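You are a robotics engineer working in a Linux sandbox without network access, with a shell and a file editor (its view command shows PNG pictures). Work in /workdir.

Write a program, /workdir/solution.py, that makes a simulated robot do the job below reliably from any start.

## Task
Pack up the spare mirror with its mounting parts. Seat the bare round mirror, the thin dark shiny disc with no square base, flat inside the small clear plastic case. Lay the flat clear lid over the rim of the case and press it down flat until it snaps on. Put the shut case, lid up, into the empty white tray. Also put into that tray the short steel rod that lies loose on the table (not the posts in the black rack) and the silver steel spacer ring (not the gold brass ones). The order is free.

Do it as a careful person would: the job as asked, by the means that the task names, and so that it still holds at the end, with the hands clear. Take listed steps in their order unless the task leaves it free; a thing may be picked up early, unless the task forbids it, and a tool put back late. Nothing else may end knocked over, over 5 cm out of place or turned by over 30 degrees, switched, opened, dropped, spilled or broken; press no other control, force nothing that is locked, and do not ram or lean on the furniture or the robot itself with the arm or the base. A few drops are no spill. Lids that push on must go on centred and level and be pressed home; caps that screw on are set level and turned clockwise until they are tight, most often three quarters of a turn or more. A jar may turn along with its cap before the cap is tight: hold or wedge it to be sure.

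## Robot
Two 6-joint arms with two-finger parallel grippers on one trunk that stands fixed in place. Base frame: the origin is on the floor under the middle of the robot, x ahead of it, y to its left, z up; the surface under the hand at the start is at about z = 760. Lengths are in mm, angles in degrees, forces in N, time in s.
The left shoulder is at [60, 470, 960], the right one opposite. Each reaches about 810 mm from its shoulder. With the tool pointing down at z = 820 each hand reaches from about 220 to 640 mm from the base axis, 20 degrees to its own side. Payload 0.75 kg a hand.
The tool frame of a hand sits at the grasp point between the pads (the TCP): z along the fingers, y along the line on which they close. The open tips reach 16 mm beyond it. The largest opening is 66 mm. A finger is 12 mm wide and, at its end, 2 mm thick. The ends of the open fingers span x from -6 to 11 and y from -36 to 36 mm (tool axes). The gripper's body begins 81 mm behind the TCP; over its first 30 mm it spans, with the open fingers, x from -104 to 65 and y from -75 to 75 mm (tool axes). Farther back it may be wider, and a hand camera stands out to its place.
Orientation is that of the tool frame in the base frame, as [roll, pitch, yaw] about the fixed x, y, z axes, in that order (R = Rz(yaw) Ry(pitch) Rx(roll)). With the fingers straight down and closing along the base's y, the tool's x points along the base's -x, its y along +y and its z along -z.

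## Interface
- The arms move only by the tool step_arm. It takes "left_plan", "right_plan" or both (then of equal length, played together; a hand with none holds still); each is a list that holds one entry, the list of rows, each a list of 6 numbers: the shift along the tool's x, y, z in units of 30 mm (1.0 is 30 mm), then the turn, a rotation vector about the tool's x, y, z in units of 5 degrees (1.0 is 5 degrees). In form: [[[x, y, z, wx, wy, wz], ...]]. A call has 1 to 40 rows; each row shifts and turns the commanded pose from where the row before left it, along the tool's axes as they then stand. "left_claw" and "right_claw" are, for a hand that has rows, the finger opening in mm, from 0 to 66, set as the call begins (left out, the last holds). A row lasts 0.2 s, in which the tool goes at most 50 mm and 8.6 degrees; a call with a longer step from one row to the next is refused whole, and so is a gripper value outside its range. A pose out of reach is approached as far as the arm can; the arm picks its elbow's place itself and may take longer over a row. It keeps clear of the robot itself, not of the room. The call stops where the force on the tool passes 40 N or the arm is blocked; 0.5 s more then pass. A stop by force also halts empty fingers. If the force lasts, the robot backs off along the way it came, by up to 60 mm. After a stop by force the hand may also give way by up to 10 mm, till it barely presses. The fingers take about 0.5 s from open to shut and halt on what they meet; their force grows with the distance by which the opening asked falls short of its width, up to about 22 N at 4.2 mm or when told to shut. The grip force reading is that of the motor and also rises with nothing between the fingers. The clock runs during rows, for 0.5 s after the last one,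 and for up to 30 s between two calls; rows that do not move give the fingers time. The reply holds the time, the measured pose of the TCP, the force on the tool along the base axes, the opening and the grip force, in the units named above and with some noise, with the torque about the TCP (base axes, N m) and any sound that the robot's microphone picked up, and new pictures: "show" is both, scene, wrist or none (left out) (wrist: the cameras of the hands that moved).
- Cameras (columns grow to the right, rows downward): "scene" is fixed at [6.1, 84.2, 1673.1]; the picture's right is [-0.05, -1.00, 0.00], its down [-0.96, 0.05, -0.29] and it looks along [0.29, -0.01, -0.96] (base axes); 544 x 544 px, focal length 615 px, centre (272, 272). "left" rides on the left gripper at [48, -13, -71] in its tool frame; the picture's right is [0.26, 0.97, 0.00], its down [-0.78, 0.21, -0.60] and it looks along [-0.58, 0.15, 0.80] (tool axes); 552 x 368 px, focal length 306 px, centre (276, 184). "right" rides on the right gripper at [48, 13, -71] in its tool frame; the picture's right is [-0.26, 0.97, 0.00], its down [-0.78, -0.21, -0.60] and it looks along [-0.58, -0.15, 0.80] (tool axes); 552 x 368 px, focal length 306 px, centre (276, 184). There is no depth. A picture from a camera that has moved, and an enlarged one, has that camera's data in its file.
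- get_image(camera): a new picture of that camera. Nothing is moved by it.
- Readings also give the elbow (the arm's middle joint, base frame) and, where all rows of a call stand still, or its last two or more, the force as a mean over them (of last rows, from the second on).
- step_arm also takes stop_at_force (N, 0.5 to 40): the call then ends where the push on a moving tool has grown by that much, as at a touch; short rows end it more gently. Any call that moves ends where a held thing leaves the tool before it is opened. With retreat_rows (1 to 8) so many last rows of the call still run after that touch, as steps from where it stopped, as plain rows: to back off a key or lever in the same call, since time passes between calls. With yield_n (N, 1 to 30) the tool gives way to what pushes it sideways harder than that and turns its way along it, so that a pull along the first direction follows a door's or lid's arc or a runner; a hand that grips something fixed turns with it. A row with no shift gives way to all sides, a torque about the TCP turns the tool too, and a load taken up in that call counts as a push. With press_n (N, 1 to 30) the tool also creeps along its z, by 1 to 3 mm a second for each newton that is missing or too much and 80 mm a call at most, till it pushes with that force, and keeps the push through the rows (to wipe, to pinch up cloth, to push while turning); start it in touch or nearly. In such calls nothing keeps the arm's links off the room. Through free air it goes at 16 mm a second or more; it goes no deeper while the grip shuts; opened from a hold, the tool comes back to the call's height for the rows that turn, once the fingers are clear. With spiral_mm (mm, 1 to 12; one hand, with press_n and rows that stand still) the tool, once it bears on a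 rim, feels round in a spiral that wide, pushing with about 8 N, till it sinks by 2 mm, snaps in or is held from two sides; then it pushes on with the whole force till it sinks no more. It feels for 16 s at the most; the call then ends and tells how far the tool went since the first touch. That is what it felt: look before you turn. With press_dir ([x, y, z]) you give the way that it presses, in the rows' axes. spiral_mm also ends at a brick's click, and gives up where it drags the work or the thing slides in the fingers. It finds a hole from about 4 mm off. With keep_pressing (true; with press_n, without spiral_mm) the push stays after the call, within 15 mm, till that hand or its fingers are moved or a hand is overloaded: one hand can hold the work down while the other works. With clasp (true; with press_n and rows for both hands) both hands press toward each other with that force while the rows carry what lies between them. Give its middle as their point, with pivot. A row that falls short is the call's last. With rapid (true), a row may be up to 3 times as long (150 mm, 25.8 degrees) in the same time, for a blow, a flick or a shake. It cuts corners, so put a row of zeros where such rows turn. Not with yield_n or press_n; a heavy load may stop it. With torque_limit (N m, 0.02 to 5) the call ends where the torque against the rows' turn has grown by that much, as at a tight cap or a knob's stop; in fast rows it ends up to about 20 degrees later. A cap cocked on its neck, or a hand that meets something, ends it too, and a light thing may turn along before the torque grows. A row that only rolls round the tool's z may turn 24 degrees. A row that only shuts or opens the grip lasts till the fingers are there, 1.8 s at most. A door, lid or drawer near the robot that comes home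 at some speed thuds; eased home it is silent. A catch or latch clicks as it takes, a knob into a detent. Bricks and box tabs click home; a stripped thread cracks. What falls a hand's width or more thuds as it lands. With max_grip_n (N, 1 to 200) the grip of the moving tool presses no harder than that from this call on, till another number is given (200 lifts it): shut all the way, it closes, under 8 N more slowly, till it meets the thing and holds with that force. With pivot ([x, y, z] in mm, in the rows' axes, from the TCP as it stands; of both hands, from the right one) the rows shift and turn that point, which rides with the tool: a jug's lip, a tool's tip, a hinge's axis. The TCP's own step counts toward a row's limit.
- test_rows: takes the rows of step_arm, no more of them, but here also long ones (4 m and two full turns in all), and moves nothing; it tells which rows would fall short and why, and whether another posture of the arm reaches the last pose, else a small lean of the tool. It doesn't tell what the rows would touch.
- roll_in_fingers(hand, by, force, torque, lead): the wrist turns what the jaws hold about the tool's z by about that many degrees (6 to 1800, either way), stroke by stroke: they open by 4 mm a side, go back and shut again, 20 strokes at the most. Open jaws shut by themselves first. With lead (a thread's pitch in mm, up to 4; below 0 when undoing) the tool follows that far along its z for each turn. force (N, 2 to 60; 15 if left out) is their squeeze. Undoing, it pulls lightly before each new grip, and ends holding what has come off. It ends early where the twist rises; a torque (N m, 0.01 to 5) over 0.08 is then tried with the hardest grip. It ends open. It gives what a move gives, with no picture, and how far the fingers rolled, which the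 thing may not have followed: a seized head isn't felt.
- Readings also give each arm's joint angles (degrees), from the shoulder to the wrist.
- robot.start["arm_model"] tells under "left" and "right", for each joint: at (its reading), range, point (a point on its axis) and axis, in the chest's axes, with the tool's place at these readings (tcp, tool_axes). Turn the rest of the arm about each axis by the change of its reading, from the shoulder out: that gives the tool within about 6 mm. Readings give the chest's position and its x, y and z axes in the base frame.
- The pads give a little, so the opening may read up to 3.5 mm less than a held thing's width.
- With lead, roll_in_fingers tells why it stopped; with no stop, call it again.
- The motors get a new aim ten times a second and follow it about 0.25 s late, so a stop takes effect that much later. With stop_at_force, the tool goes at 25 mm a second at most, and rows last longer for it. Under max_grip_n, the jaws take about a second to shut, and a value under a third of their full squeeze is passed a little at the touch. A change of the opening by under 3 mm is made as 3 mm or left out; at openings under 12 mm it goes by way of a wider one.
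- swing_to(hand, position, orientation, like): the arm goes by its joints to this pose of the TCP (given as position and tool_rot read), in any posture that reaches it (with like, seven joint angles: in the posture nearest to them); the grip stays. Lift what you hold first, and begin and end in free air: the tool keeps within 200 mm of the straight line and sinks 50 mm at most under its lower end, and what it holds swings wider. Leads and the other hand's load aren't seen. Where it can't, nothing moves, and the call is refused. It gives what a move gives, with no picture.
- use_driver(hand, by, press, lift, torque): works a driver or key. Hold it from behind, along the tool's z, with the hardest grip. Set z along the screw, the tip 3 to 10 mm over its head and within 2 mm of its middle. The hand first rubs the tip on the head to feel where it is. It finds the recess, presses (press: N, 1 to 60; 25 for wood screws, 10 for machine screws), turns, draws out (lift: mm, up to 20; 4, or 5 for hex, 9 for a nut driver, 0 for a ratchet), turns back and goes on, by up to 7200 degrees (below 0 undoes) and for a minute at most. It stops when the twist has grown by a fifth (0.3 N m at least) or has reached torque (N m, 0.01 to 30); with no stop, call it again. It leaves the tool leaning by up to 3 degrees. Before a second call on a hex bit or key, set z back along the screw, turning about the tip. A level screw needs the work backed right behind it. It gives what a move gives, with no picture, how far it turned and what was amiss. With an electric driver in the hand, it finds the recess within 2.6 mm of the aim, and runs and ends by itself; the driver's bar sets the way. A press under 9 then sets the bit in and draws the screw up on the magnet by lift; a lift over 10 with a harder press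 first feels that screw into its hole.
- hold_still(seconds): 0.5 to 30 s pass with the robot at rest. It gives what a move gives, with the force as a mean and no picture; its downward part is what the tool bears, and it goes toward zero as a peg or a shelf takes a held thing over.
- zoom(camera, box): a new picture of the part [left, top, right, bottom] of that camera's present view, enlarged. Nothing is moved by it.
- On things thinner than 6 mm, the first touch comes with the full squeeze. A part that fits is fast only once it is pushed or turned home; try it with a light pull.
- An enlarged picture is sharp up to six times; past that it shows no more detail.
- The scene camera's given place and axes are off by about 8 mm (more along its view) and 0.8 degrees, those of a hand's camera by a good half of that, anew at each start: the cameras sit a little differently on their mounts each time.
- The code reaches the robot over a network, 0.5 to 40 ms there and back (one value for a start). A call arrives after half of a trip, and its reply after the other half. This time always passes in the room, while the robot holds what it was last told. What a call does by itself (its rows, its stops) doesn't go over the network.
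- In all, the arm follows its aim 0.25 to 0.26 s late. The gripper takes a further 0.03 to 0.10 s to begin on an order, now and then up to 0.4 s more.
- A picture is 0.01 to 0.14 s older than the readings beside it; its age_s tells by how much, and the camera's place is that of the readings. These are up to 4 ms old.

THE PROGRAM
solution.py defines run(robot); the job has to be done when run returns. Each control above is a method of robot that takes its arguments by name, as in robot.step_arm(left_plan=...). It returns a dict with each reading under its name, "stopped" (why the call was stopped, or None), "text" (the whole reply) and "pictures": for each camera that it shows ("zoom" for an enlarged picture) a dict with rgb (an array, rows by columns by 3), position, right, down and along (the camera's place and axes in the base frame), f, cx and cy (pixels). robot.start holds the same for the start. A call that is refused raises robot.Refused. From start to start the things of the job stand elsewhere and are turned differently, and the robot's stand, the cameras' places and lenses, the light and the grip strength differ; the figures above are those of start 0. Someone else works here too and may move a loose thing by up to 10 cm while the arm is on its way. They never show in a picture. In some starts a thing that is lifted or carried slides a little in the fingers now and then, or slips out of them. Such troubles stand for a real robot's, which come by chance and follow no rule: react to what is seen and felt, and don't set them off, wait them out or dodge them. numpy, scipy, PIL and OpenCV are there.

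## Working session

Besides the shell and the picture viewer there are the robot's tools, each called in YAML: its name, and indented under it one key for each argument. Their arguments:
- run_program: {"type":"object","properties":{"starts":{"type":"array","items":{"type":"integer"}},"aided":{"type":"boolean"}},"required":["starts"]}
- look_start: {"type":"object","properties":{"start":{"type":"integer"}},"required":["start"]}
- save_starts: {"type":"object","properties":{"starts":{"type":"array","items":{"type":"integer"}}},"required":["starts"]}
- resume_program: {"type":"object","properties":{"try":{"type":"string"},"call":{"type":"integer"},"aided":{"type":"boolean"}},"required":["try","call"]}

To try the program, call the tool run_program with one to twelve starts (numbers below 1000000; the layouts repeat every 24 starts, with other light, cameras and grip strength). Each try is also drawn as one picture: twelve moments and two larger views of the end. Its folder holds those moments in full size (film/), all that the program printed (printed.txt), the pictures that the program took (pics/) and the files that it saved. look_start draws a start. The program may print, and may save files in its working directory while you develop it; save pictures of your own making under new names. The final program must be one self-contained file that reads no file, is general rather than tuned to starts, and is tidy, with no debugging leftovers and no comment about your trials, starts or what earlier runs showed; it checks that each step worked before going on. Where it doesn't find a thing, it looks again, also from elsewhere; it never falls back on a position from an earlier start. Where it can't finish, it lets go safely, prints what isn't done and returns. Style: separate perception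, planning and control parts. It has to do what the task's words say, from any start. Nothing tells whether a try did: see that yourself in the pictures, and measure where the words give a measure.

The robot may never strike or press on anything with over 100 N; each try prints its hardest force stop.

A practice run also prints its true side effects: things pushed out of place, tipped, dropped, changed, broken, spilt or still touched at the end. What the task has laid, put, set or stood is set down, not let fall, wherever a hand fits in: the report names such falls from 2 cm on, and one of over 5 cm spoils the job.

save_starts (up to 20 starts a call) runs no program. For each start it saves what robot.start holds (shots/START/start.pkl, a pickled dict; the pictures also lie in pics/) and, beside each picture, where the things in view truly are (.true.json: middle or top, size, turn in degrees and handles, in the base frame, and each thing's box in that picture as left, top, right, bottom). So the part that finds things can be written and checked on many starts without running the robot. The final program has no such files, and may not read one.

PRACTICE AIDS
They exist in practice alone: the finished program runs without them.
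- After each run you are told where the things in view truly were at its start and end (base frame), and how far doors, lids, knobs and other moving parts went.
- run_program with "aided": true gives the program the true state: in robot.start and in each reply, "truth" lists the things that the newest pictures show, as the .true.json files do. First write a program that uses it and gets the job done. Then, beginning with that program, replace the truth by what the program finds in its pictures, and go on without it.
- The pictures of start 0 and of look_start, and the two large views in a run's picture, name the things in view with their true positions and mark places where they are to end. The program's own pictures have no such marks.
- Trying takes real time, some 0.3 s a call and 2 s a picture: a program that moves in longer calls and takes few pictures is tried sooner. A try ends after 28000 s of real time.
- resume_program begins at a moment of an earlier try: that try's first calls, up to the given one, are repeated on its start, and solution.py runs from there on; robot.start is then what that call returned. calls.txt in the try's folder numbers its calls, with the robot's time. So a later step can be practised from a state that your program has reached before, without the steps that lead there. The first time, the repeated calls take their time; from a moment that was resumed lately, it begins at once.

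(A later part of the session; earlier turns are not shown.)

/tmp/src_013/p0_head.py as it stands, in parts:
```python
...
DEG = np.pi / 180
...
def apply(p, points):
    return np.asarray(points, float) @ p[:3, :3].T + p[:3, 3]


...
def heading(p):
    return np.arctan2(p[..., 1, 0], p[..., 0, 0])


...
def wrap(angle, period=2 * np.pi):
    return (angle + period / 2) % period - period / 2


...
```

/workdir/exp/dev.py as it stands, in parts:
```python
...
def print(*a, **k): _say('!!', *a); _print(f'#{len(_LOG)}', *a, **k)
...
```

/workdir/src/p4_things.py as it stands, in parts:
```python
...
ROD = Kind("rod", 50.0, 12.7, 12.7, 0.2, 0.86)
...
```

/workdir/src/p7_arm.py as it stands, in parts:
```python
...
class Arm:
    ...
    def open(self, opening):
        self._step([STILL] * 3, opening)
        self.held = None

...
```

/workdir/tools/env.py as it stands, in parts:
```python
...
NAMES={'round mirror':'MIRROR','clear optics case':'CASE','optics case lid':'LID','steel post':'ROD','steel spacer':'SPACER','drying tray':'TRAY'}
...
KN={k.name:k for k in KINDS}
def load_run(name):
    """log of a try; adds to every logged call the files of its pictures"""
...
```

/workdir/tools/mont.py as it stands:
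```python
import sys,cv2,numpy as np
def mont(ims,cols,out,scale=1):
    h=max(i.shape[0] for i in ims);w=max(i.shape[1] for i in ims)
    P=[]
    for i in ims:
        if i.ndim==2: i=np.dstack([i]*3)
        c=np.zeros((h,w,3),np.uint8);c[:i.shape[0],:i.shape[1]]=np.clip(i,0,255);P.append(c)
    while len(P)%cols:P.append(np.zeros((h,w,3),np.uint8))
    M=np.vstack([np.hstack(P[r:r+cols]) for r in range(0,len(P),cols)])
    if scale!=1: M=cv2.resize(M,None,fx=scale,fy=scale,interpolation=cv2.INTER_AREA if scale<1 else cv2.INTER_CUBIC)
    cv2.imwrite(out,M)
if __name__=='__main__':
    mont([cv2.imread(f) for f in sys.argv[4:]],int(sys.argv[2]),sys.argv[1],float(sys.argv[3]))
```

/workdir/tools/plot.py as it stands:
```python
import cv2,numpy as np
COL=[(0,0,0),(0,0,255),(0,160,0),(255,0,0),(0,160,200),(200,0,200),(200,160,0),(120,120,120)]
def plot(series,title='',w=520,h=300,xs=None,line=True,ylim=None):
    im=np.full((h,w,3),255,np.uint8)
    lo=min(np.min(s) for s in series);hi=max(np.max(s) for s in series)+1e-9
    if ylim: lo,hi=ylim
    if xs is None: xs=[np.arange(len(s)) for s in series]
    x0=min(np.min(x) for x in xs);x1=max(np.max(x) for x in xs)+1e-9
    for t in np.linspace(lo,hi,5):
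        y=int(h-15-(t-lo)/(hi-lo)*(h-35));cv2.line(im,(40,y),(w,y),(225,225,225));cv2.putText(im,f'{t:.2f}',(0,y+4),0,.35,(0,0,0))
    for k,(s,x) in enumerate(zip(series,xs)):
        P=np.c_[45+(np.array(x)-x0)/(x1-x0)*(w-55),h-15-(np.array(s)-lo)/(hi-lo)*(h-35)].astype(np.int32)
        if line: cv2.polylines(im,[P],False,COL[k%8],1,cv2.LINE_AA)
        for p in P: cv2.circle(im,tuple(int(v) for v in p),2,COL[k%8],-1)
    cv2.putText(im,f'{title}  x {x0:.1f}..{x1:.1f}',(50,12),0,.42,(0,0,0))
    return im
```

run_program:
  starts: [4,5,6,7]
  aided: true

```text
start 4: the program ran to its end; ended at 289 s after 189 calls; force stops 1, the hardest at 40 N; side effects: none; picture: runs/014_start4/film.png
truly, at the start (base frame, mm): round mirror middle [225.0, -63.0, 763.0], turned -105.0 degrees; edge case top [378.0, -26.0, 764.0], turned -163.0 degrees; clear optics case middle [378.0, -26.0, 771.0], turned -163.0 degrees; drying tray top [393.0, 250.0, 761.0], turned 12.0 degrees; steel post middle [293.0, 143.0, 766.0], turned -174.0 degrees; drying tray middle [393.0, 250.0, 769.0], turned 12.0 degrees; steel spacer middle [391.0, 133.0, 765.0], turned -174.0 degrees; lid middle [520.0, 210.0, 810.0], turned -90.0 degrees; lid middle [535.0, 385.0, 943.0], turned -90.0 degrees; crystal jar middle [520.0, 210.0, 786.0], turned -90.0 degrees; lab beaker middle [535.0, 290.0, 807.0], turned -90.0 degrees; optics case lid middle [350.0, -140.0, 763.0], turned -90.0 degrees; thumbscrew middle [508.0, 133.0, 775.0], turned -90.0 degrees; deionised water bottle middle [535.0, 385.0, 854.0], turned -90.0 degrees; upper mirror knob middle [517.0, -232.0, 862.0], turned to 0.0 degrees (shut 0.0, open 120.0); long optical post middle [510.0, -20.0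, 803.0], turned -90.0 degrees
truly, at the end (base frame, mm): round mirror middle [363.0, 245.0, 771.0], turned -122.0 degrees; edge case top [368.0, 245.0, 768.0], turned 103.0 degrees; clear optics case middle [368.0, 245.0, 775.0], turned 103.0 degrees; drying tray top [393.0, 250.0, 761.0], turned 12.0 degrees; steel post middle [293.0, 143.0, 766.0], turned -174.0 degrees; drying tray middle [393.0, 250.0, 769.0], turned 12.0 degrees; steel spacer middle [427.0, 239.0, 769.0], turned -42.0 degrees; waveplate lever middle [564.0, -428.0, 854.0], turned to -0.0 degrees (shut 0.0, open 46.0); cured mirror middle [483.0, -400.0, 768.0], turned -98.0 degrees; hex key middle [485.0, -540.0, 762.0], turned -90.0 degrees; deionised water bottle middle [535.0, 385.0, 854.0], turned -90.0 degrees; upper mirror knob middle [517.0, -232.0, 862.0], turned to 0.0 degrees (shut 0.0, open 120.0); optics case lid middle [368.0, 245.0, 787.0], turned 104.0 degrees; filter wheel middle [584.0, -618.0, 845.0], turned to 0.0 degrees (shut 0.0, open 270.0); lab beaker middle [535.0, 290.0, 807.0], turned -90.0 degrees; lower mirror knob middle [541.0, -208.0, 828.0], turned to 0.0 degrees (shut 0.0, open 120.0)
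truly, parts that move: upper mirror knob turns from 0 (shut) to 120 (open) degrees: 0 at the start, 0 to 0 on the way, 0 at the end; lower mirror knob turns from 0 (shut) to 120 (open) degrees: 0 at the start, 0 to 0 on the way, 0 at the end; waveplate lever turns from 0 (shut) to 46 (open) degrees: -0 at the start, -0 to -0 on the way, -0 at the end; filter wheel turns from 0 (shut) to 270 (open) degrees: 0 at the start, 0 to 0 on the way, 0 at the end
#91 the lid is not where it was
#189 the rod is not in the tray
calls 189 pics 59 cpu 19

start 5: the program ran to its end; ended at 272 s after 169 calls; force stops 0; side effects: none; picture: runs/014_start5/film.png
truly, at the start (base frame, mm): round mirror middle [317.0, -63.0, 763.0], turned 11.0 degrees; edge case top [404.0, -46.0, 764.0], turned 67.0 degrees; clear optics case middle [404.0, -46.0, 771.0], turned 67.0 degrees; drying tray top [362.0, 221.0, 761.0], turned 158.0 degrees; steel post middle [352.0, 60.0, 766.0], turned -100.0 degrees; drying tray middle [362.0, 221.0, 769.0], turned 158.0 degrees; steel spacer middle [280.0, 62.0, 765.0], turned 27.0 degrees; lid middle [535.0, 385.0, 943.0], turned -90.0 degrees; deionised water bottle middle [535.0, 385.0, 854.0], turned -90.0 degrees; optics case lid middle [350.0, -140.0, 763.0], turned -90.0 degrees; lid middle [520.0, 210.0, 810.0], turned -90.0 degrees; lab beaker middle [535.0, 290.0, 807.0], turned -90.0 degrees; crystal jar middle [520.0, 210.0, 786.0], turned -90.0 degrees; upper mirror knob middle [517.0, -232.0, 862.0], turned to 0.0 degrees (shut 0.0, open 120.0); long optical post middle [510.0, -20.0, 803.0], turned -90.0 degrees; short optical post middle [510.0, -60.0, 791.0], turned -90.0 degrees
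truly, at the end (base frame, mm): round mirror middle [336.0, 231.0, 771.0], turned -147.0 degrees; edge case top [335.0, 232.0, 768.0], turned 67.0 degrees; clear optics case middle [335.0, 232.0, 775.0], turned 67.0 degrees; drying tray top [362.0, 221.0, 761.0], turned 158.0 degrees; steel post middle [396.0, 227.0, 770.0], turned -111.0 degrees; drying tray middle [362.0, 221.0, 769.0], turned 158.0 degrees; steel spacer middle [382.0, 195.0, 769.0], turned -25.0 degrees; waveplate lever middle [564.0, -429.0, 854.0], turned to -0.0 degrees (shut 0.0, open 46.0); cured mirror middle [483.0, -400.0, 768.0], turned -98.0 degrees; deionised water bottle middle [535.0, 385.0, 854.0], turned -90.0 degrees; hex key middle [485.0, -540.0, 762.0], turned -90.0 degrees; upper mirror knob middle [517.0, -232.0, 862.0], turned to 0.0 degrees (shut 0.0, open 120.0); optics case lid middle [335.0, 232.0, 787.0], turned -113.0 degrees; filter wheel middle [584.0, -618.0, 845.0], turned to 0.0 degrees (shut 0.0, open 270.0); beam shutter middle [560.0, -692.0, 865.0], slid to 0.0 (shut 0.0, open 25.0); lab beaker middle [535.0, 290.0, 807.0], turned -90.0 degrees
truly, parts that move: upper mirror knob turns from 0 (shut) to 120 (open) degrees: 0 at the start, 0 to 0 on the way, 0 at the end; lower mirror knob turns from 0 (shut) to 120 (open) degrees: 0 at the start, 0 to 0 on the way, 0 at the end; filter wheel turns from 0 (shut) to 270 (open) degrees: 0 at the start, 0 to 0 on the way, 0 at the end; waveplate lever turns from 0 (shut) to 46 (open) degrees: -0 at the start, -0 to -0 on the way, -0 at the end; beam shutter slides from 0 (shut) to 25 (open) mm: 0 at the start, 0 to 0 on the way, 0 at the end
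#169 the job is done
calls 169 pics 52 cpu 17

start 6: the program ran to its end; ended at 270 s after 162 calls; force stops 0; side effects: none; picture: runs/014_start6/film.png
truly, at the start (base frame, mm): round mirror middle [293.0, -100.0, 763.0], turned 147.0 degrees; edge case top [424.0, -81.0, 764.0], turned -93.0 degrees; clear optics case middle [424.0, -81.0, 771.0], turned -93.0 degrees; drying tray top [380.0, 182.0, 761.0], turned 168.0 degrees; steel post middle [357.0, 80.0, 766.0], turned 104.0 degrees; drying tray middle [380.0, 182.0, 769.0], turned 168.0 degrees; steel spacer middle [291.0, 23.0, 765.0], turned 114.0 degrees; lid middle [535.0, 385.0, 943.0], turned -90.0 degrees; lid middle [520.0, 210.0, 810.0], turned -90.0 degrees; crystal jar middle [520.0, 210.0, 786.0], turned -90.0 degrees; lab beaker middle [535.0, 290.0, 807.0], turned -90.0 degrees; thumbscrew middle [508.0, 133.0, 775.0], turned -90.0 degrees; deionised water bottle middle [535.0, 385.0, 854.0], turned -90.0 degrees; optics case lid middle [350.0, -140.0, 763.0], turned -90.0 degrees; thumbscrew middle [508.0, 87.0, 775.0], turned -90.0 degrees; screw tray middle [520.0, 100.0, 771.0], turned -90.0 degrees
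truly, at the end (base frame, mm): round mirror middle [356.0, 184.0, 771.0], turned 1.0 degrees; edge case top [355.0, 186.0, 768.0], turned -102.0 degrees; clear optics case middle [355.0, 186.0, 775.0], turned -102.0 degrees; drying tray top [380.0, 182.0, 761.0], turned 168.0 degrees; steel post middle [407.0, 159.0, 770.0], turned 80.0 degrees; drying tray middle [380.0, 182.0, 769.0], turned 168.0 degrees; steel spacer middle [422.0, 192.0, 769.0], turned 55.0 degrees; waveplate lever middle [564.0, -428.0, 854.0], turned to -0.0 degrees (shut 0.0, open 46.0); cured mirror middle [483.0, -400.0, 768.0], turned -98.0 degrees; hex key middle [485.0, -540.0, 762.0], turned -90.0 degrees; upper mirror knob middle [517.0, -232.0, 862.0], turned to 0.0 degrees (shut 0.0, open 120.0); filter wheel middle [584.0, -618.0, 845.0], turned to 0.0 degrees (shut 0.0, open 270.0); lab beaker middle [535.0, 290.0, 807.0], turned -90.0 degrees; optics case lid middle [355.0, 186.0, 787.0], turned -103.0 degrees; lower mirror knob middle [541.0, -208.0, 828.0], turned to 0.0 degrees (shut 0.0, open 120.0); lid middle [520.0, 210.0, 810.0], turned -90.0 degrees
truly, parts that move: upper mirror knob turns from 0 (shut) to 120 (open) degrees: 0 at the start, 0 to 0 on the way, 0 at the end; lower mirror knob turns from 0 (shut) to 120 (open) degrees: 0 at the start, 0 to 0 on the way, 0 at the end; filter wheel turns from 0 (shut) to 270 (open) degrees: 0 at the start, 0 to 0 on the way, 0 at the end; beam shutter slides from 0 (shut) to 25 (open) mm: 0 at the start, 0 to 0 on the way, 0 at the end; waveplate lever turns from 0 (shut) to 46 (open) degrees: -0 at the start, -0 to -0 on the way, -0 at the end
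#162 the job is done
calls 162 pics 49 cpu 15

start 7: the program ran to its end; ended at 336 s after 196 calls; force stops 0; side effects: none; picture: runs/014_start7/film.png
truly, at the start (base frame, mm): round mirror middle [295.0, -123.0, 763.0], turned 90.0 degrees; edge case top [354.0, -45.0, 764.0], turned 113.0 degrees; clear optics case middle [354.0, -45.0, 771.0], turned 113.0 degrees; drying tray top [369.0, 181.0, 761.0], turned -69.0 degrees; steel post middle [447.0, -119.0, 766.0], turned -117.0 degrees; drying tray middle [369.0, 181.0, 769.0], turned -69.0 degrees; steel spacer middle [275.0, -16.0, 765.0], turned -15.0 degrees; optics case lid middle [350.0, -190.0, 763.0], turned -90.0 degrees; lid middle [520.0, 160.0, 810.0], turned -90.0 degrees; upper mirror knob middle [517.0, -282.0, 862.0], turned to 0.0 degrees (shut 0.0, open 120.0); long optical post middle [510.0, -70.0, 803.0], turned -90.0 degrees; short optical post middle [510.0, -110.0, 791.0], turned -90.0 degrees; crystal jar middle [520.0, 160.0, 786.0], turned -90.0 degrees; thumbscrew middle [508.0, 83.0, 775.0], turned -90.0 degrees; lid middle [535.0, 335.0, 943.0], turned -90.0 degrees; thumbscrew middle [508.0, 37.0, 775.0], turned -90.0 degrees
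truly, at the end (base frame, mm): round mirror middle [376.0, 150.0, 771.0], turned -157.0 degrees; edge case top [376.0, 151.0, 768.0], turned -159.0 degrees; clear optics case middle [376.0, 151.0, 775.0], turned -159.0 degrees; drying tray top [369.0, 181.0, 761.0], turned -69.0 degrees; steel post middle [379.0, 219.0, 770.0], turned -160.0 degrees; drying tray middle [369.0, 181.0, 769.0], turned -69.0 degrees; steel spacer middle [345.0, 200.0, 769.0], turned -133.0 degrees; cured mirror middle [483.0, -450.0, 768.0], turned -98.0 degrees; waveplate lever middle [563.0, -479.0, 854.0], turned to -0.0 degrees (shut 0.0, open 46.0); hex key middle [485.0, -590.0, 762.0], turned -90.0 degrees; filter wheel middle [584.0, -668.0, 845.0], turned to 0.0 degrees (shut 0.0, open 270.0); lab beaker middle [535.0, 240.0, 807.0], turned -90.0 degrees; optics case lid middle [376.0, 151.0, 787.0], turned -159.0 degrees
truly, parts that move: upper mirror knob turns from 0 (shut) to 120 (open) degrees: 0 at the start, 0 to 0 on the way, 0 at the end; lower mirror knob turns from 0 (shut) to 120 (open) degrees: 0 at the start, 0 to 0 on the way, 0 at the end; filter wheel turns from 0 (shut) to 270 (open) degrees: 0 at the start, 0 to 0 on the way, 0 at the end; waveplate lever turns from 0 (shut) to 46 (open) degrees: -0 at the start, -0 to -0 on the way, -0 at the end
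#196 the job is done
calls 196 pics 56 cpu 18
```

```bash
cd /workdir; cut -c1-190 runs/014_start4/trace.txt
```

```text
#9   spot tray: (382.6,250.6,760.0 y11.5 t0.0) s0.93
#9   spot case: (367.1,-25.7,760.0 y16.9 t0.0) s1.00
#9   spot lid: (338.5,-139.5,760.0 y89.9 t0.0) s1.00
#9   spot rod: (524.9,-29.5,760.0 y160.3 t0.0) s0.96
#9   spot spacer ring: (380.3,133.4,760.0 y0.0 t0.0) s0.98
#9   spot mirror: (213.8,-62.7,760.0 y0.0 t0.0) s1.00
#9 PLAN case -> None right cost 2.2
#13   r sees case: (366.7,-25.7,760.0 y17.1 t0.0) moved 0.3 s1.00 v1.00 hand (353.1,-31.2,800.2 y17.0 t0.3) 
#15   r sees case: (367.1,-25.6,759.9 y17.0 t0.0) moved 0.4 s1.00 v1.00 hand (364.4,-26.9,787.0 y17.3 t0.5) 
#18   lowered 4>3.9/5N 2>2.3/5N 0>-0.5/5N off [-0.3 -0.4 -0.5  0.   0.2 -0.1]
#19   grip w49.2
#22   held case (1.4,-0.2,-6.2 y-0.1 t1.0) w49.2 
#26   lowered 4>4.4/6N 2>1.1/6N 0>-0.8/6N off [ 1.  -0.3 -0.8  0.  -0.2 -0.5]
#29   r sees case: (260.8,-0.5,760.0 y-0.4 t0.0) moved 0.3 s0.98 v1.00 hand (245.1,-0.2,807.6 y-0.0 t0.9) 
#29 PLAN mirror -> case right cost 3.2
#31   r sees mirror: (213.4,-62.6,760.0 y0.0 t0.0) moved 0.4 s0.96 v1.00 hand (214.4,-63.3,809.0 y30.1 t0.4) 
#33   r sees mirror: (213.6,-62.5,759.9 y0.0 t0.0) moved 0.3 s0.88 v1.00 hand (213.1,-63.1,775.6 y29.7 t0.1) 
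#36   lowered 4>13.2/6N 2>4.8/4N 0>-0.6/6N off [-0.4  0.6 -0.6  0.2  0.2 -0.2]
#37   grip w23.8
#39   held mirror (2.2,-0.9,-4.0 y-0.0 t2.3) w23.8 
#41   held mirror (2.8,-1.0,-4.8 y-0.0 t5.2) w23.8 
#41   r sees case: (260.7,-0.6,760.1 y-0.9 t0.0) moved 0.2 s0.99 v0.70 hand (259.0,10.4,800.1 y89.8 t2.4) 
#44   held mirror (2.9,-1.1,-5.0 y-0.0 t5.9) w23.8 
#44   is_gone case False
#47   lowered 4>1.1/3N 0>0.5/3N off [-0.9 -2.   0.5 -0.5  0.2  0.4]
#50   r sees mirror: (258.9,-4.2,764.0 y89.5 t0.0) moved 1.8 s0.99 v1.00 hand (258.6,-5.5,805.5 y89.4 t6.2) 
#50 PLAN lid -> case right cost 0.9
#52   r sees lid: (338.6,-139.7,760.0 y89.7 t0.0) moved 0.2 s0.98 v1.00 hand (338.7,-159.1,809.3 y90.0 t0.9) 
#54   r sees lid: (338.6,-139.7,759.9 y89.8 t0.0) moved 0.0 s0.91 v1.00 hand (337.4,-148.4,769.1 y89.4 t0.3) 
#57   lowered 4>4.6/6N 2>0.9/2N 0>-1.5/3N off [ 0.2 -2.3 -1.5 -0.2 -0.  -0.2]
#58   grip w51.4
#60   held lid (9.8,-0.4,-1.7 y1.0 t1.4) w51.4 
#62   held lid (9.3,0.1,-0.9 y0.7 t0.5) w51.4 
#62   r sees case: (260.7,-0.2,760.1 y-0.1 t0.0) moved 0.4 s0.93 v0.51 hand (237.2,-62.4,797.9 y-2.1 t1.7) 
#65   is_just_there lid True
#65   is_just_there case True
#69   lowered 4>3.8/5N 2>3.4/4N 0>1.8/3N 0>0.5/7N off [ 1.2  0.5  0.5  0.3 -0.2 -0.2]
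#79   lowered 4>3.2/2N 2>1.7/10N 0>2.2/5N 0>2.0/6N 0>1.6/12N off [ 1.4  0.1  1.5  0.1 -0.2 -0.2]
#80    {} 6 F [-4.1, -6.0, 10.2] p [276.3, 2.3, 802.1]
#81    {} 12 F [-3.1, -6.2, 14.1] p [276.9, 3.5, 801.9]
#82    {} 18 F [-1.9, -4.4, 21.5] p [277.7, 5.5, 801.7]
#83    {} 24 F [-3.8, -6.2, 29.8] p [279.4, 8.4, 801.7]
#84    {'stopped': 'stopped in row 8 (right hand): the force on the tool passed its limit at 40 N (the readings are from after the stop); the commanded pose is now the measured one', 'stoppe
#87   r sees lid: NO hand (247.1,1.2,815.1 y-1.4 t0.1) 
#89   r sees lid: NO hand (213.7,2.5,836.3 y-1.4 t0.4) 
#91   r sees lid: NO hand (232.4,-0.3,833.6 y23.8 t0.2) 
#91 !! the lid is not where it was
#99   spot tray: (382.7,250.6,760.1 y11.6 t0.0) s0.96
#99   spot case: (265.6,6.3,760.1 y-1.0 t0.0) s0.86
#99   spot lid: (270.0,8.3,779.6 y-1.2 t0.0) s0.85
#99   spot rod: (524.9,-29.5,760.0 y160.4 t0.0) s0.96
#99   spot spacer ring: (380.4,133.4,760.0 y0.0 t0.0) s0.97
#99   spot mirror: (264.4,2.8,764.0 y89.4 t0.0) s0.79
#99 PLAN lid -> case left cost 2.5
#103   l sees lid: (273.1,11.7,779.6 y0.4 t0.0) moved 4.6 s0.87 v1.00 hand (245.8,11.0,802.9 y-1.2 t0.4) 
#105   l sees lid: (269.9,11.8,779.7 y0.5 t0.0) moved 3.2 s0.87 v1.00 hand (267.4,10.1,789.2 y-0.2 t0.2) 
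#109   lowered 4>3.3/-5N 2>1.5/5N 0>0.7/3N off [ 0.7 -1.5  0.8 -0.2 -0.1 -0.1]
#110   grip w51.4
#112   held lid (7.4,0.6,-3.3 y-0.4 t4.3) w51.4 
#114   held lid (6.8,0.2,-2.2 y-0.2 t3.0) w51.4 
#114   l sees case: (265.8,5.7,760.1 y-1.1 t0.0) moved 0.6 s0.94 v0.44 hand (246.3,62.1,803.9 y-0.8 t4.3) 
#117   is_just_there lid True
#117   is_just_there case True
#120   lowered 4>1.5/3N 0>1.4/4N 0>0.0/5N off [ 0.4 -1.   0.  -0.1 -0.2  0. ]
#129   lowered 4>3.5/2N 2>2.6/2N 0>1.4/7N 0>1.5/2N 0>1.5/6N off [ 0.7 -0.2  1.5  0.2 -0.3  0.4]
#130    {} 6 F [-5.6, 11.5, 12.0] p [277.7, -6.3, 803.0]
#131    {} 12 F [-4.3, 9.1, 16.7] p [278.5, -8.7, 802.4]
#132    {'heard': 'snap'} 18 F [-4.2, 12.0, 22.7] p [279.4, -11.0, 802.1]
#136   l sees case: (268.3,1.4,760.1 y-1.8 t0.0) moved 5.0 s0.89 v1.00 hand (248.8,2.2,811.4 y-0.6 t0.4) 
#136 PLAN case -> tray left cost 3.3
#138   l sees case: (267.7,1.2,760.1 y-1.4 t0.0) moved 0.6 s0.92 v1.00 hand (253.3,1.9,808.6 y-1.8 t0.2) 
#140   l sees case: (267.8,1.2,760.1 y-1.4 t0.0) moved 0.1 s0.91 v0.96 hand (269.7,1.6,787.4 y-1.8 t0.4) 
#144   lowered 4>3.2/5N 2>0.9/3N 0>0.6/3N 0>-1.0/-7N off [-1.   2.7 -1.   0.2  0.5  0. ]
#145   grip w49.2
#147   held case (1.6,0.1,-6.0 y-0.0 t0.4) w49.2 
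#149   held case (1.5,0.1,-6.0 y0.1 t0.3) w49.2 
#149   l sees tray: (382.7,250.6,760.1 y11.6 t0.0) kept 0.0 s0.96 v1.00 hand (352.2,252.7,805.6 y-78.5 t1.8) 
#152   held case (1.6,0.1,-6.0 y-0.0 t0.7) w49.2 
#152   is_gone tray False
#156   lowered 4>3.1/5N 2>0.9/6N 0>0.4/6N off [ 1.3 -0.4  0.4 -0.1 -0.3  0.5]
#159   l sees case: (356.8,244.6,763.8 y-77.6 t0.0) moved 0.2 s0.98 v1.00 hand (355.3,258.6,811.5 y-78.2 t0.2) 
#159 PLAN spacer ring -> tray left cost 2.7
#161   l sees spacer ring: (379.9,133.0,760.0 y0.0 t0.0) moved 0.6 s0.97 v1.00 hand (378.8,135.3,801.8 y-89.7 t0.9) 
#163   l sees spacer ring: (379.9,132.9,759.9 y0.0 t0.0) moved 0.1 s0.97 v1.00 hand (380.4,133.5,775.2 y-90.3 t0.1) 
#166   lowered 4>4.8/6N 2>1.5/4N 0>-1.0/3N off [-0.2 -0.5 -1.  -0.   0.1  0.1]
#167   grip w24.0
#169   held spacer ring (0.3,0.3,-4.3 y180.0 t1.7) w24.0 
#171   held spacer ring (0.3,0.3,-4.2 y-180.0 t0.6) w24.0 
#171   l sees tray: (381.8,250.2,760.2 y11.5 t0.0) moved 1.0 s1.00 v0.57 hand (358.6,216.9,806.9 y41.7 t1.7) 
#174   held spacer ring (0.1,0.3,-4.1 y-180.0 t0.1) w24.0 
#174   is_gone tray False
#178   lowered 4>3.6/5N 2>1.8/3N 0>-0.4/4N off [-0.8  0.1 -0.4  0.2  0.3  0.3]
#181   l sees spacer ring: (416.8,238.8,764.0 y-138.2 t0.0) moved 1.5 s0.79 v1.00 hand (418.4,239.1,808.3 y41.8 t0.3) 
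#189   spot tray: (382.6,250.6,760.2 y11.5 t0.0) s0.95
#189   spot case: (357.4,245.4,764.0 y-77.6 t0.0) s1.00
#189   spot rod: (524.9,-29.5,760.0 y160.3 t0.0) s0.96
#189   spot spacer ring: (416.8,239.2,764.0 y-138.2 t0.0) s0.93
#189 !! the rod is not in the tray
```

```bash
cd /workdir; python3 - <<'EOF'
exec(open('/workdir/tools/env.py').read())
L=load_run('014_start4')
for i in (59,86):
    r=L['log'][i][2]; print(i+1,[e for e in r.get('truth',[]) if e['name'] in ('optics case lid','clear optics case')] if isinstance(r.get('truth'),list) else r.get('truth'))
EOF
```

```text
60 [{'name': 'clear optics case', 'centre': [272.0, -1.0, 771.0], 'size': [70.0, 50.0, 22.0], 'yaw': 179.0, 'tilt': 0, 'foot_top_z': [760.0, 782.0]}, {'name': 'optics case lid', 'centre': [352.0, -139.0, 806.0], 'size': [72.0, 52.0, 7.0], 'yaw': -90.0, 'tilt': 1, 'foot_top_z': [802.0, 810.0]}]
87 [{'name': 'clear optics case', 'centre': [277.0, 6.0, 771.0], 'size': [70.0, 50.0, 22.0], 'yaw': 179.0, 'tilt': 0, 'foot_top_z': [760.0, 782.0]}, {'name': 'optics case lid', 'centre': [281.0, 11.0, 784.0], 'size': [72.0, 52.0, 7.0], 'yaw': 180.0, 'tilt': 3, 'foot_top_z': [779.0, 789.0]}]
```

```bash
cd /workdir; cat >> tools/env.py <<'EOF'
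def true_things(r):
    return {NAMES[e['name']]:e for e in (r.get('truth') or []) if e['name'] in NAMES and 'centre' in e}
def frame_of(L):
    """2D rigid map board frame -> base frame, from things at rest that were seen"""
    A,B=[],[]
    for e in L['views']:
        if e.get('ok') and e['kind'] not in('tray',):
            k=KN[e['kind']];t=true_things(L['log'][e['call']-1][2]).get([n for n in NAMES.values() if globals()[n] is k][0])
            if t: A.append(e['thing'][:2,3]);B.append(t['centre'][:2])
    A,B=np.array(A)@[1,1j],np.array(B)@[1,1j];w=np.ones(len(A))
    for _ in range(5):
        a,b=np.average(A,weights=w),np.average(B,weights=w);s=(w*(B-b)*np.conj(A-a)).sum()/(w*abs(A-a)**2).sum();w=1/(0.5+abs((A-a)*s+b-B)**2)
    return (lambda p:(p[0]+1j*p[1]-a)*s+b),s
def kname(k): return [n for n in NAMES.values() if globals()[n] is k][0]
EOF
cat > tools/cmp.py <<'EOF'
"""cmp.py run [kinds]: estimates against the truth (aided tries)"""
exec(open('/workdir/tools/env.py').read())
L=load_run(sys.argv[1]);M,s=frame_of(L);only=sys.argv[2:]
print('scale',round(abs(s),4),'turn',round(np.angle(s)/DEG,2))
def line(call,tag,k,p):
    t=true_things(L['log'][call-1][2]).get(kname(k))
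    if only and not any(o in k.name for o in only): return
    if not t: return
    c=apply(p,[0,0,k.height/2]);d=M(c)-(t['centre'][0]+1j*t['centre'][1]);dy=0 if k.round else wrap(heading(p)+np.angle(s)-(t['yaw']+90*(k is ROD))*DEG,np.pi)/DEG
    print(f"#{call:3d} {tag} {k.name:11s} true {t['centre']} y{t['yaw']:.0f} t{t['tilt']}  err {d.real:5.1f} {d.imag:5.1f} {c[2]-t['centre'][2]:5.1f} y{dy:5.1f} t{np.arccos(min(1,p[2,2]))/DEG:.1f}")
rows=[]
for e in L['views']:
    if e.get('load'): rows.append((e['call'],'held',KN[e['load'][0]],e['load'][1]))
    if e.get('ok'): rows.append((e['call'],'seen',KN[e['kind']],e['thing']))
for e in L.get('spots',[]):
    if e['ok']: rows.append((e['call'],'spot',KN[e['kind']],e['thing']))
for r in sorted(rows,key=lambda r:r[0]): line(*r)
EOF
python3 tools/cmp.py 014_start4; for n in 5 6 7; do python3 tools/cmp.py 014_start$n | grep -E 'held|tray|scale'; done
```

```text
scale 1.0007 turn 0.13
#  9 spot tray        true [393.0, 250.0, 769.0] y12 t0  err   0.3   0.6   0.0 y -0.3 t0.0
#  9 spot case        true [378.0, -26.0, 771.0] y-163 t0  err   0.4   0.0   0.0 y  0.0 t0.0
#  9 spot rod         true [293.0, 143.0, 766.0] y-174 t0  err 243.3 -172.4   0.4 y 64.5 t0.0
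#  9 spot spacer ring true [391.0, 133.0, 765.0] y-174 t0  err   0.3   0.3   0.5 y  0.0 t0.0
#  9 spot mirror      true [225.0, -63.0, 763.0] y-105 t0  err   0.1  -0.3  -0.0 y  0.0 t0.0
# 13 seen case        true [378.0, -26.0, 771.0] y-163 t0  err   0.1   0.1   0.0 y  0.3 t0.0
# 15 seen case        true [378.0, -26.0, 771.0] y-163 t0  err   0.4   0.2  -0.1 y  0.1 t0.0
# 22 held case        true [273.0, 2.0, 812.0] y179 t0  err   0.6   0.2   0.1 y  0.7 t1.0
# 29 seen case        true [272.0, -1.0, 771.0] y179 t0  err   0.0  -0.0   0.0 y  0.7 t0.0
# 31 seen mirror      true [225.0, -63.0, 763.0] y-105 t0  err  -0.3  -0.3  -0.0 y  0.0 t0.0
# 33 seen mirror      true [225.0, -63.0, 763.0] y-105 t0  err  -0.1  -0.1  -0.1 y  0.0 t0.0
# 39 held mirror      true [225.0, -64.0, 804.0] y-105 t0  err   2.5  -0.2  -4.4 y  0.0 t2.2
# 41 held mirror      true [270.0, 10.0, 803.0] y-45 t2  err   1.2   2.3  -4.9 y  0.0 t2.8
# 41 seen case        true [272.0, -1.0, 771.0] y179 t0  err  -0.1  -0.1   0.1 y  0.3 t0.0
# 44 held mirror      true [271.0, -5.0, 795.0] y-45 t5  err   1.2   2.5  -5.0 y  0.0 t0.2
# 44 seen case        true [272.0, -1.0, 771.0] y179 t0  err  -0.1  -0.1   0.1 y  0.3 t0.0
# 50 seen mirror      true [270.0, -5.0, 767.0] y-45 t0  err   0.0   0.3   0.0 y  0.0 t0.0
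# 52 seen lid         true [350.0, -140.0, 763.0] y-90 t0  err   0.2  -0.1   0.2 y -0.2 t0.0
# 54 seen lid         true [350.0, -140.0, 763.0] y-90 t0  err   0.1  -0.1   0.2 y -0.0 t0.0
# 60 held lid         true [352.0, -139.0, 806.0] y-90 t1  err   0.1   0.3  -1.4 y  0.6 t1.5
# 62 held lid         true [258.0, -63.0, 800.0] y179 t1  err  -0.1  -0.1   0.1 y -0.3 t1.3
# 62 seen case        true [272.0, -1.0, 771.0] y179 t0  err  -0.1   0.3   0.1 y  1.1 t0.0
# 65 held lid         true [270.0, 0.0, 791.0] y-179 t0  err   0.0   0.2  -0.2 y -0.4 t0.1
# 65 seen case        true [272.0, -1.0, 771.0] y179 t0  err  -0.1   0.3   0.1 y  1.1 t0.0
# 99 spot tray        true [393.0, 250.0, 769.0] y12 t0  err   0.4   0.6   0.1 y -0.3 t0.0
# 99 spot case        true [277.0, 6.0, 771.0] y179 t0  err  -0.3  -0.2   0.1 y  0.1 t0.0
# 99 spot rod         true [293.0, 143.0, 766.0] y-174 t0  err 243.3 -172.4   0.4 y 64.5 t0.0
# 99 spot spacer ring true [391.0, 133.0, 765.0] y-174 t0  err   0.3   0.3   0.5 y  0.0 t0.0
# 99 spot mirror      true [275.0, 2.0, 767.0] y-46 t0  err   0.6   0.4   0.0 y  0.0 t0.0
#103 seen lid         true [281.0, 11.0, 784.0] y180 t3  err   3.2   0.3  -1.2 y  0.5 t0.0
#105 seen lid         true [281.0, 11.0, 784.0] y180 t3  err   0.0   0.3  -1.0 y  0.7 t0.0
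#112 held lid         true [280.0, 10.0, 803.0] y-180 t3  err   0.5   0.7  -2.1 y  0.0 t4.4
#114 held lid         true [264.0, 61.0, 805.0] y179 t2  err   0.1   0.8  -0.5 y  0.2 t1.4
#114 seen case        true [277.0, 5.0, 771.0] y179 t0  err  -0.0   0.2   0.1 y  0.0 t0.0
#117 held lid         true [278.0, 5.0, 793.0] y179 t0  err  -0.2   0.4  -1.0 y -0.1 t0.1
#117 seen case        true [277.0, 5.0, 771.0] y179 t0  err  -0.0   0.2   0.1 y  0.0 t0.0
#136 seen case        true [279.0, 1.0, 771.0] y179 t0  err   0.5  -0.1   0.1 y -0.7 t0.0
#138 seen case        true [279.0, 1.0, 771.0] y179 t0  err  -0.1  -0.2   0.1 y -0.3 t0.0
#140 seen case        true [279.0, 1.0, 771.0] y179 t0  err  -0.0  -0.3   0.1 y -0.2 t0.0
#147 held case        true [278.0, 3.0, 808.0] y179 t0  err   0.4  -0.1   0.1 y -0.2 t0.8
#149 held case        true [363.0, 252.0, 811.0] y102 t2  err   0.2  -0.6  -0.4 y -0.3 t2.0
#149 seen tray        true [393.0, 250.0, 769.0] y12 t0  err   0.4   0.6   0.1 y -0.3 t0.0
#152 held case        true [367.0, 245.0, 795.0] y101 t1  err   0.2  -0.2  -0.7 y  0.4 t0.1
#152 seen tray        true [393.0, 250.0, 769.0] y12 t0  err   0.4   0.6   0.1 y -0.3 t0.0
#159 seen case        true [368.0, 245.0, 775.0] y103 t0  err  -0.5  -0.5  -0.2 y -0.5 t0.0
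#161 seen spacer ring true [391.0, 133.0, 765.0] y-174 t0  err  -0.2  -0.1   0.5 y  0.0 t0.0
#163 seen spacer ring true [391.0, 133.0, 765.0] y-174 t0  err  -0.1  -0.2   0.4 y  0.0 t0.0
#169 held spacer ring true [390.0, 133.0, 803.0] y-173 t0  err   0.4  -0.7  -2.2 y  0.0 t1.6
#171 held spacer ring true [369.0, 216.0, 810.0] y-42 t2  err   0.2   1.2  -1.8 y  0.0 t2.2
#171 seen tray        true [393.0, 250.0, 769.0] y12 t0  err  -0.5   0.1   0.2 y -0.4 t0.0
#174 held spacer ring true [428.0, 240.0, 793.0] y-42 t1  err   0.1   0.6  -2.2 y  0.0 t0.8
#174 seen tray        true [393.0, 250.0, 769.0] y12 t0  err  -0.5   0.1   0.2 y -0.4 t0.0
#181 seen spacer ring true [427.0, 239.0, 769.0] y-42 t0  err   0.5  -0.1   0.5 y  0.0 t0.0
#189 spot tray        true [393.0, 250.0, 769.0] y12 t0  err   0.2   0.6   0.2 y -0.3 t0.0
#189 spot case        true [368.0, 245.0, 775.0] y103 t0  err   0.0   0.3  -0.0 y -0.5 t0.0
#189 spot rod         true [293.0, 143.0, 766.0] y-174 t0  err 243.3 -172.3   0.4 y 64.4 t0.0
#189 spot spacer ring true [427.0, 239.0, 769.0] y-42 t0  err   0.5   0.3   0.5 y  0.0 t0.0
scale 0.9988 turn 0.2
#  9 spot tray        true [362.0, 221.0, 769.0] y158 t0  err  -0.0  -0.3   0.0 y -0.2 t0.0
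# 22 held case        true [273.0, -2.0, 806.0] y0 t1  err   0.1   0.3   0.1 y  0.2 t0.4
# 39 held mirror      true [317.0, -63.0, 802.0] y11 t0  err   0.1  -0.8  -1.5 y  0.0 t6.6
# 41 held mirror      true [273.0, 0.0, 801.0] y146 t6  err   0.7   1.1  -2.8 y  0.0 t9.3
# 44 held mirror      true [272.0, 2.0, 795.0] y145 t3  err   1.1   1.3  -4.5 y  0.0 t2.6
# 62 held lid         true [349.0, -139.0, 803.0] y-91 t0  err  -0.2   0.4  -1.3 y  0.7 t1.1
# 64 held lid         true [261.0, -62.0, 801.0] y178 t1  err   0.4   0.4  -0.7 y  0.4 t1.0
# 67 held lid         true [273.0, 2.0, 791.0] y180 t0  err  -0.2   0.1   0.1 y -0.1 t0.3
#102 held case        true [271.0, 7.0, 808.0] y0 t0  err  -0.1   0.4  -0.5 y  0.5 t0.5
#104 held case        true [366.0, 204.0, 807.0] y68 t3  err  -0.5   0.7   0.9 y  0.1 t1.5
#104 seen tray        true [362.0, 221.0, 769.0] y158 t0  err  -3.1   0.8  -0.0 y -0.2 t0.0
#107 held case        true [332.0, 233.0, 793.0] y67 t1  err  -0.9   0.3  -0.7 y  1.0 t0.7
#107 seen tray        true [362.0, 221.0, 769.0] y158 t0  err  -3.1   0.8  -0.0 y -0.2 t0.0
#125 held spacer ring true [279.0, 62.0, 802.0] y27 t0  err   1.5  -0.2  -2.7 y  0.0 t1.6
#127 held spacer ring true [309.0, 228.0, 809.0] y-24 t1  err   1.1  -0.4  -2.5 y  0.0 t4.0
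#127 seen tray        true [362.0, 221.0, 769.0] y158 t0  err  -2.3   0.9   0.1 y -0.6 t0.0
#130 held spacer ring true [382.0, 193.0, 791.0] y-25 t3  err   0.6  -0.6  -1.5 y  0.0 t0.9
#130 seen tray        true [362.0, 221.0, 769.0] y158 t0  err  -2.3   0.9   0.1 y -0.6 t0.0
#147 held rod         true [352.0, 60.0, 803.0] y-100 t0  err   0.5   0.2  -0.5 y -0.1 t1.5
#149 held rod         true [322.0, 261.0, 810.0] y-113 t2  err  -0.2  -0.6  -1.3 y -0.2 t0.6
#149 seen tray        true [362.0, 221.0, 769.0] y158 t0  err   1.0  -1.2   0.1 y  0.1 t0.0
#152 held rod         true [402.0, 228.0, 793.0] y-112 t3  err   2.1  -0.7  -2.8 y -0.7 t1.2
#152 seen tray        true [362.0, 221.0, 769.0] y158 t0  err   1.0  -1.2   0.1 y  0.1 t0.0
#169 spot tray        true [362.0, 221.0, 769.0] y158 t0  err  -0.0  -0.3   0.2 y -0.1 t0.0
scale 1.0002 turn 0.02
#  8 spot tray        true [380.0, 182.0, 769.0] y168 t0  err   0.7   0.1   0.0 y  0.2 t0.0
# 21 held case        true [269.0, -37.0, 812.0] y180 t1  err  -0.0   0.5  -0.2 y -0.1 t0.3
# 38 held mirror      true [293.0, -100.0, 803.0] y147 t0  err   0.8  -0.8  -1.9 y  0.0 t7.3
# 40 held mirror      true [267.0, -39.0, 800.0] y-77 t7  err   0.5   1.6  -3.5 y  0.0 t9.0
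# 43 held mirror      true [267.0, -35.0, 796.0] y-78 t2  err   1.4   2.5  -6.0 y  0.0 t5.2
# 60 held lid         true [352.0, -140.0, 804.0] y-90 t0  err  -0.0   0.6  -0.8 y  0.2 t1.2
# 62 held lid         true [301.0, -98.0, 800.0] y179 t1  err  -0.5   0.4  -0.3 y -0.1 t1.0
# 65 held lid         true [268.0, -36.0, 792.0] y180 t0  err  -0.5   0.2  -0.7 y -0.1 t0.3
# 97 held case        true [270.0, -31.0, 806.0] y-180 t0  err   0.1  -0.0   0.1 y  0.4 t0.8
# 99 held case        true [383.0, 140.0, 812.0] y-102 t0  err  -0.0   0.9   0.0 y  0.2 t0.6
# 99 seen tray        true [380.0, 182.0, 769.0] y168 t0  err   0.7   0.1   0.0 y  0.2 t0.0
#102 held case        true [353.0, 188.0, 794.0] y-102 t0  err  -0.4   1.2  -0.7 y  0.4 t0.5
#102 seen tray        true [380.0, 182.0, 769.0] y168 t0  err   0.7   0.1   0.0 y  0.2 t0.0
#119 held spacer ring true [291.0, 25.0, 803.0] y113 t0  err   0.8   0.8  -1.4 y  0.0 t0.5
#121 held spacer ring true [340.0, 205.0, 808.0] y55 t0  err   0.3  -0.1  -1.3 y  0.0 t0.7
#121 seen tray        true [380.0, 182.0, 769.0] y168 t0  err   0.3   0.3   0.1 y -0.1 t0.0
#124 held spacer ring true [423.0, 189.0, 791.0] y55 t1  err   0.7  -0.2  -2.2 y  0.0 t1.2
#124 seen tray        true [380.0, 182.0, 769.0] y168 t0  err   0.3   0.3   0.1 y -0.1 t0.0
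#142 held rod         true [358.0, 80.0, 804.0] y104 t0  err  -0.0  -0.3  -0.7 y -1.2 t0.8
#144 held rod         true [337.0, 165.0, 808.0] y79 t1  err   2.5  -0.0  -2.6 y -0.4 t3.0
#144 seen tray        true [380.0, 182.0, 769.0] y168 t0  err   0.2   1.5   0.2 y  0.3 t0.0
#147 held rod         true [403.0, 155.0, 792.0] y79 t4  err   3.2  -0.9  -2.9 y -0.7 t0.1
#147 seen tray        true [380.0, 182.0, 769.0] y168 t0  err   0.2   1.5   0.2 y  0.3 t0.0
#162 spot tray        true [380.0, 182.0, 769.0] y168 t0  err   0.5   0.1   0.2 y  0.3 t0.0
scale 0.9995 turn 0.05
#  9 spot tray        true [369.0, 181.0, 769.0] y-69 t0  err  -0.6   0.0   0.0 y -0.0 t0.0
# 21 held case        true [331.0, -2.0, 797.0] y120 t1  err  -0.6  -0.3   4.2 y  0.3 t1.8
# 46 held mirror      true [295.0, -123.0, 804.0] y91 t1  err   1.2   0.2  -3.7 y  0.0 t3.6
# 48 held mirror      true [344.0, -50.0, 802.0] y120 t4  err   1.8   0.2  -3.8 y  0.0 t0.2
# 51 held mirror      true [328.0, 1.0, 796.0] y121 t4  err   1.9   0.3  -4.9 y  0.0 t0.6
# 70 held lid         true [351.0, -189.0, 805.0] y-90 t1  err   0.2   0.1  -1.5 y  0.5 t1.5
# 73 held lid         true [265.0, -13.0, 796.0] y120 t3  err   0.5   0.6  -1.1 y -0.6 t3.1
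# 77 held lid         true [332.0, 2.0, 791.0] y120 t1  err   0.2  -0.0  -0.6 y -0.6 t0.1
#108 held case        true [332.0, -2.0, 810.0] y119 t0  err  -0.0   0.4   0.5 y -0.1 t1.2
#110 held case        true [361.0, 159.0, 812.0] y-159 t1  err   0.7   0.1  -0.0 y  0.2 t0.2
#110 seen tray        true [369.0, 181.0, 769.0] y-69 t0  err   0.4  -0.1   0.1 y  0.1 t0.0
#113 held case        true [376.0, 151.0, 796.0] y-159 t1  err   0.4   1.3   0.8 y  0.0 t0.6
#113 seen tray        true [369.0, 181.0, 769.0] y-69 t0  err   0.4  -0.1   0.1 y  0.1 t0.0
#132 held spacer ring true [274.0, -15.0, 803.0] y-15 t0  err   0.7   0.8  -2.4 y  0.0 t2.7
#134 held spacer ring true [338.0, 208.0, 808.0] y-133 t2  err   0.3  -0.9  -1.5 y  0.0 t4.1
#134 seen tray        true [369.0, 181.0, 769.0] y-69 t0  err   2.3   0.9   0.2 y  0.0 t0.0
#137 held spacer ring true [345.0, 198.0, 791.0] y-133 t2  err   0.6  -1.2  -1.9 y  0.0 t0.4
#137 seen tray        true [369.0, 181.0, 769.0] y-69 t0  err   2.3   0.9   0.2 y  0.0 t0.0
#157 held rod         true [255.0, -3.0, 803.0] y-30 t1  err   0.8  -0.1  -0.6 y -0.4 t1.9
#177 held rod         true [259.0, -2.0, 804.0] y-30 t45  err   0.6   1.0  -2.2 y -0.2 t0.3
#179 held rod         true [330.0, 213.0, 808.0] y-158 t45  err   1.7  -2.4  -4.7 y -1.1 t2.8
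#179 seen tray        true [369.0, 181.0, 769.0] y-69 t0  err   0.3  -0.2   0.4 y  0.3 t0.0
#182 held rod         true [377.0, 222.0, 792.0] y-160 t45  err   1.9  -1.4  -2.1 y  2.6 t4.4
#182 seen tray        true [369.0, 181.0, 769.0] y-69 t0  err   0.3  -0.2   0.4 y  0.3 t0.0
#196 spot tray        true [369.0, 181.0, 769.0] y-69 t0  err  -0.4  -0.1   0.4 y  0.1 t0.0
```

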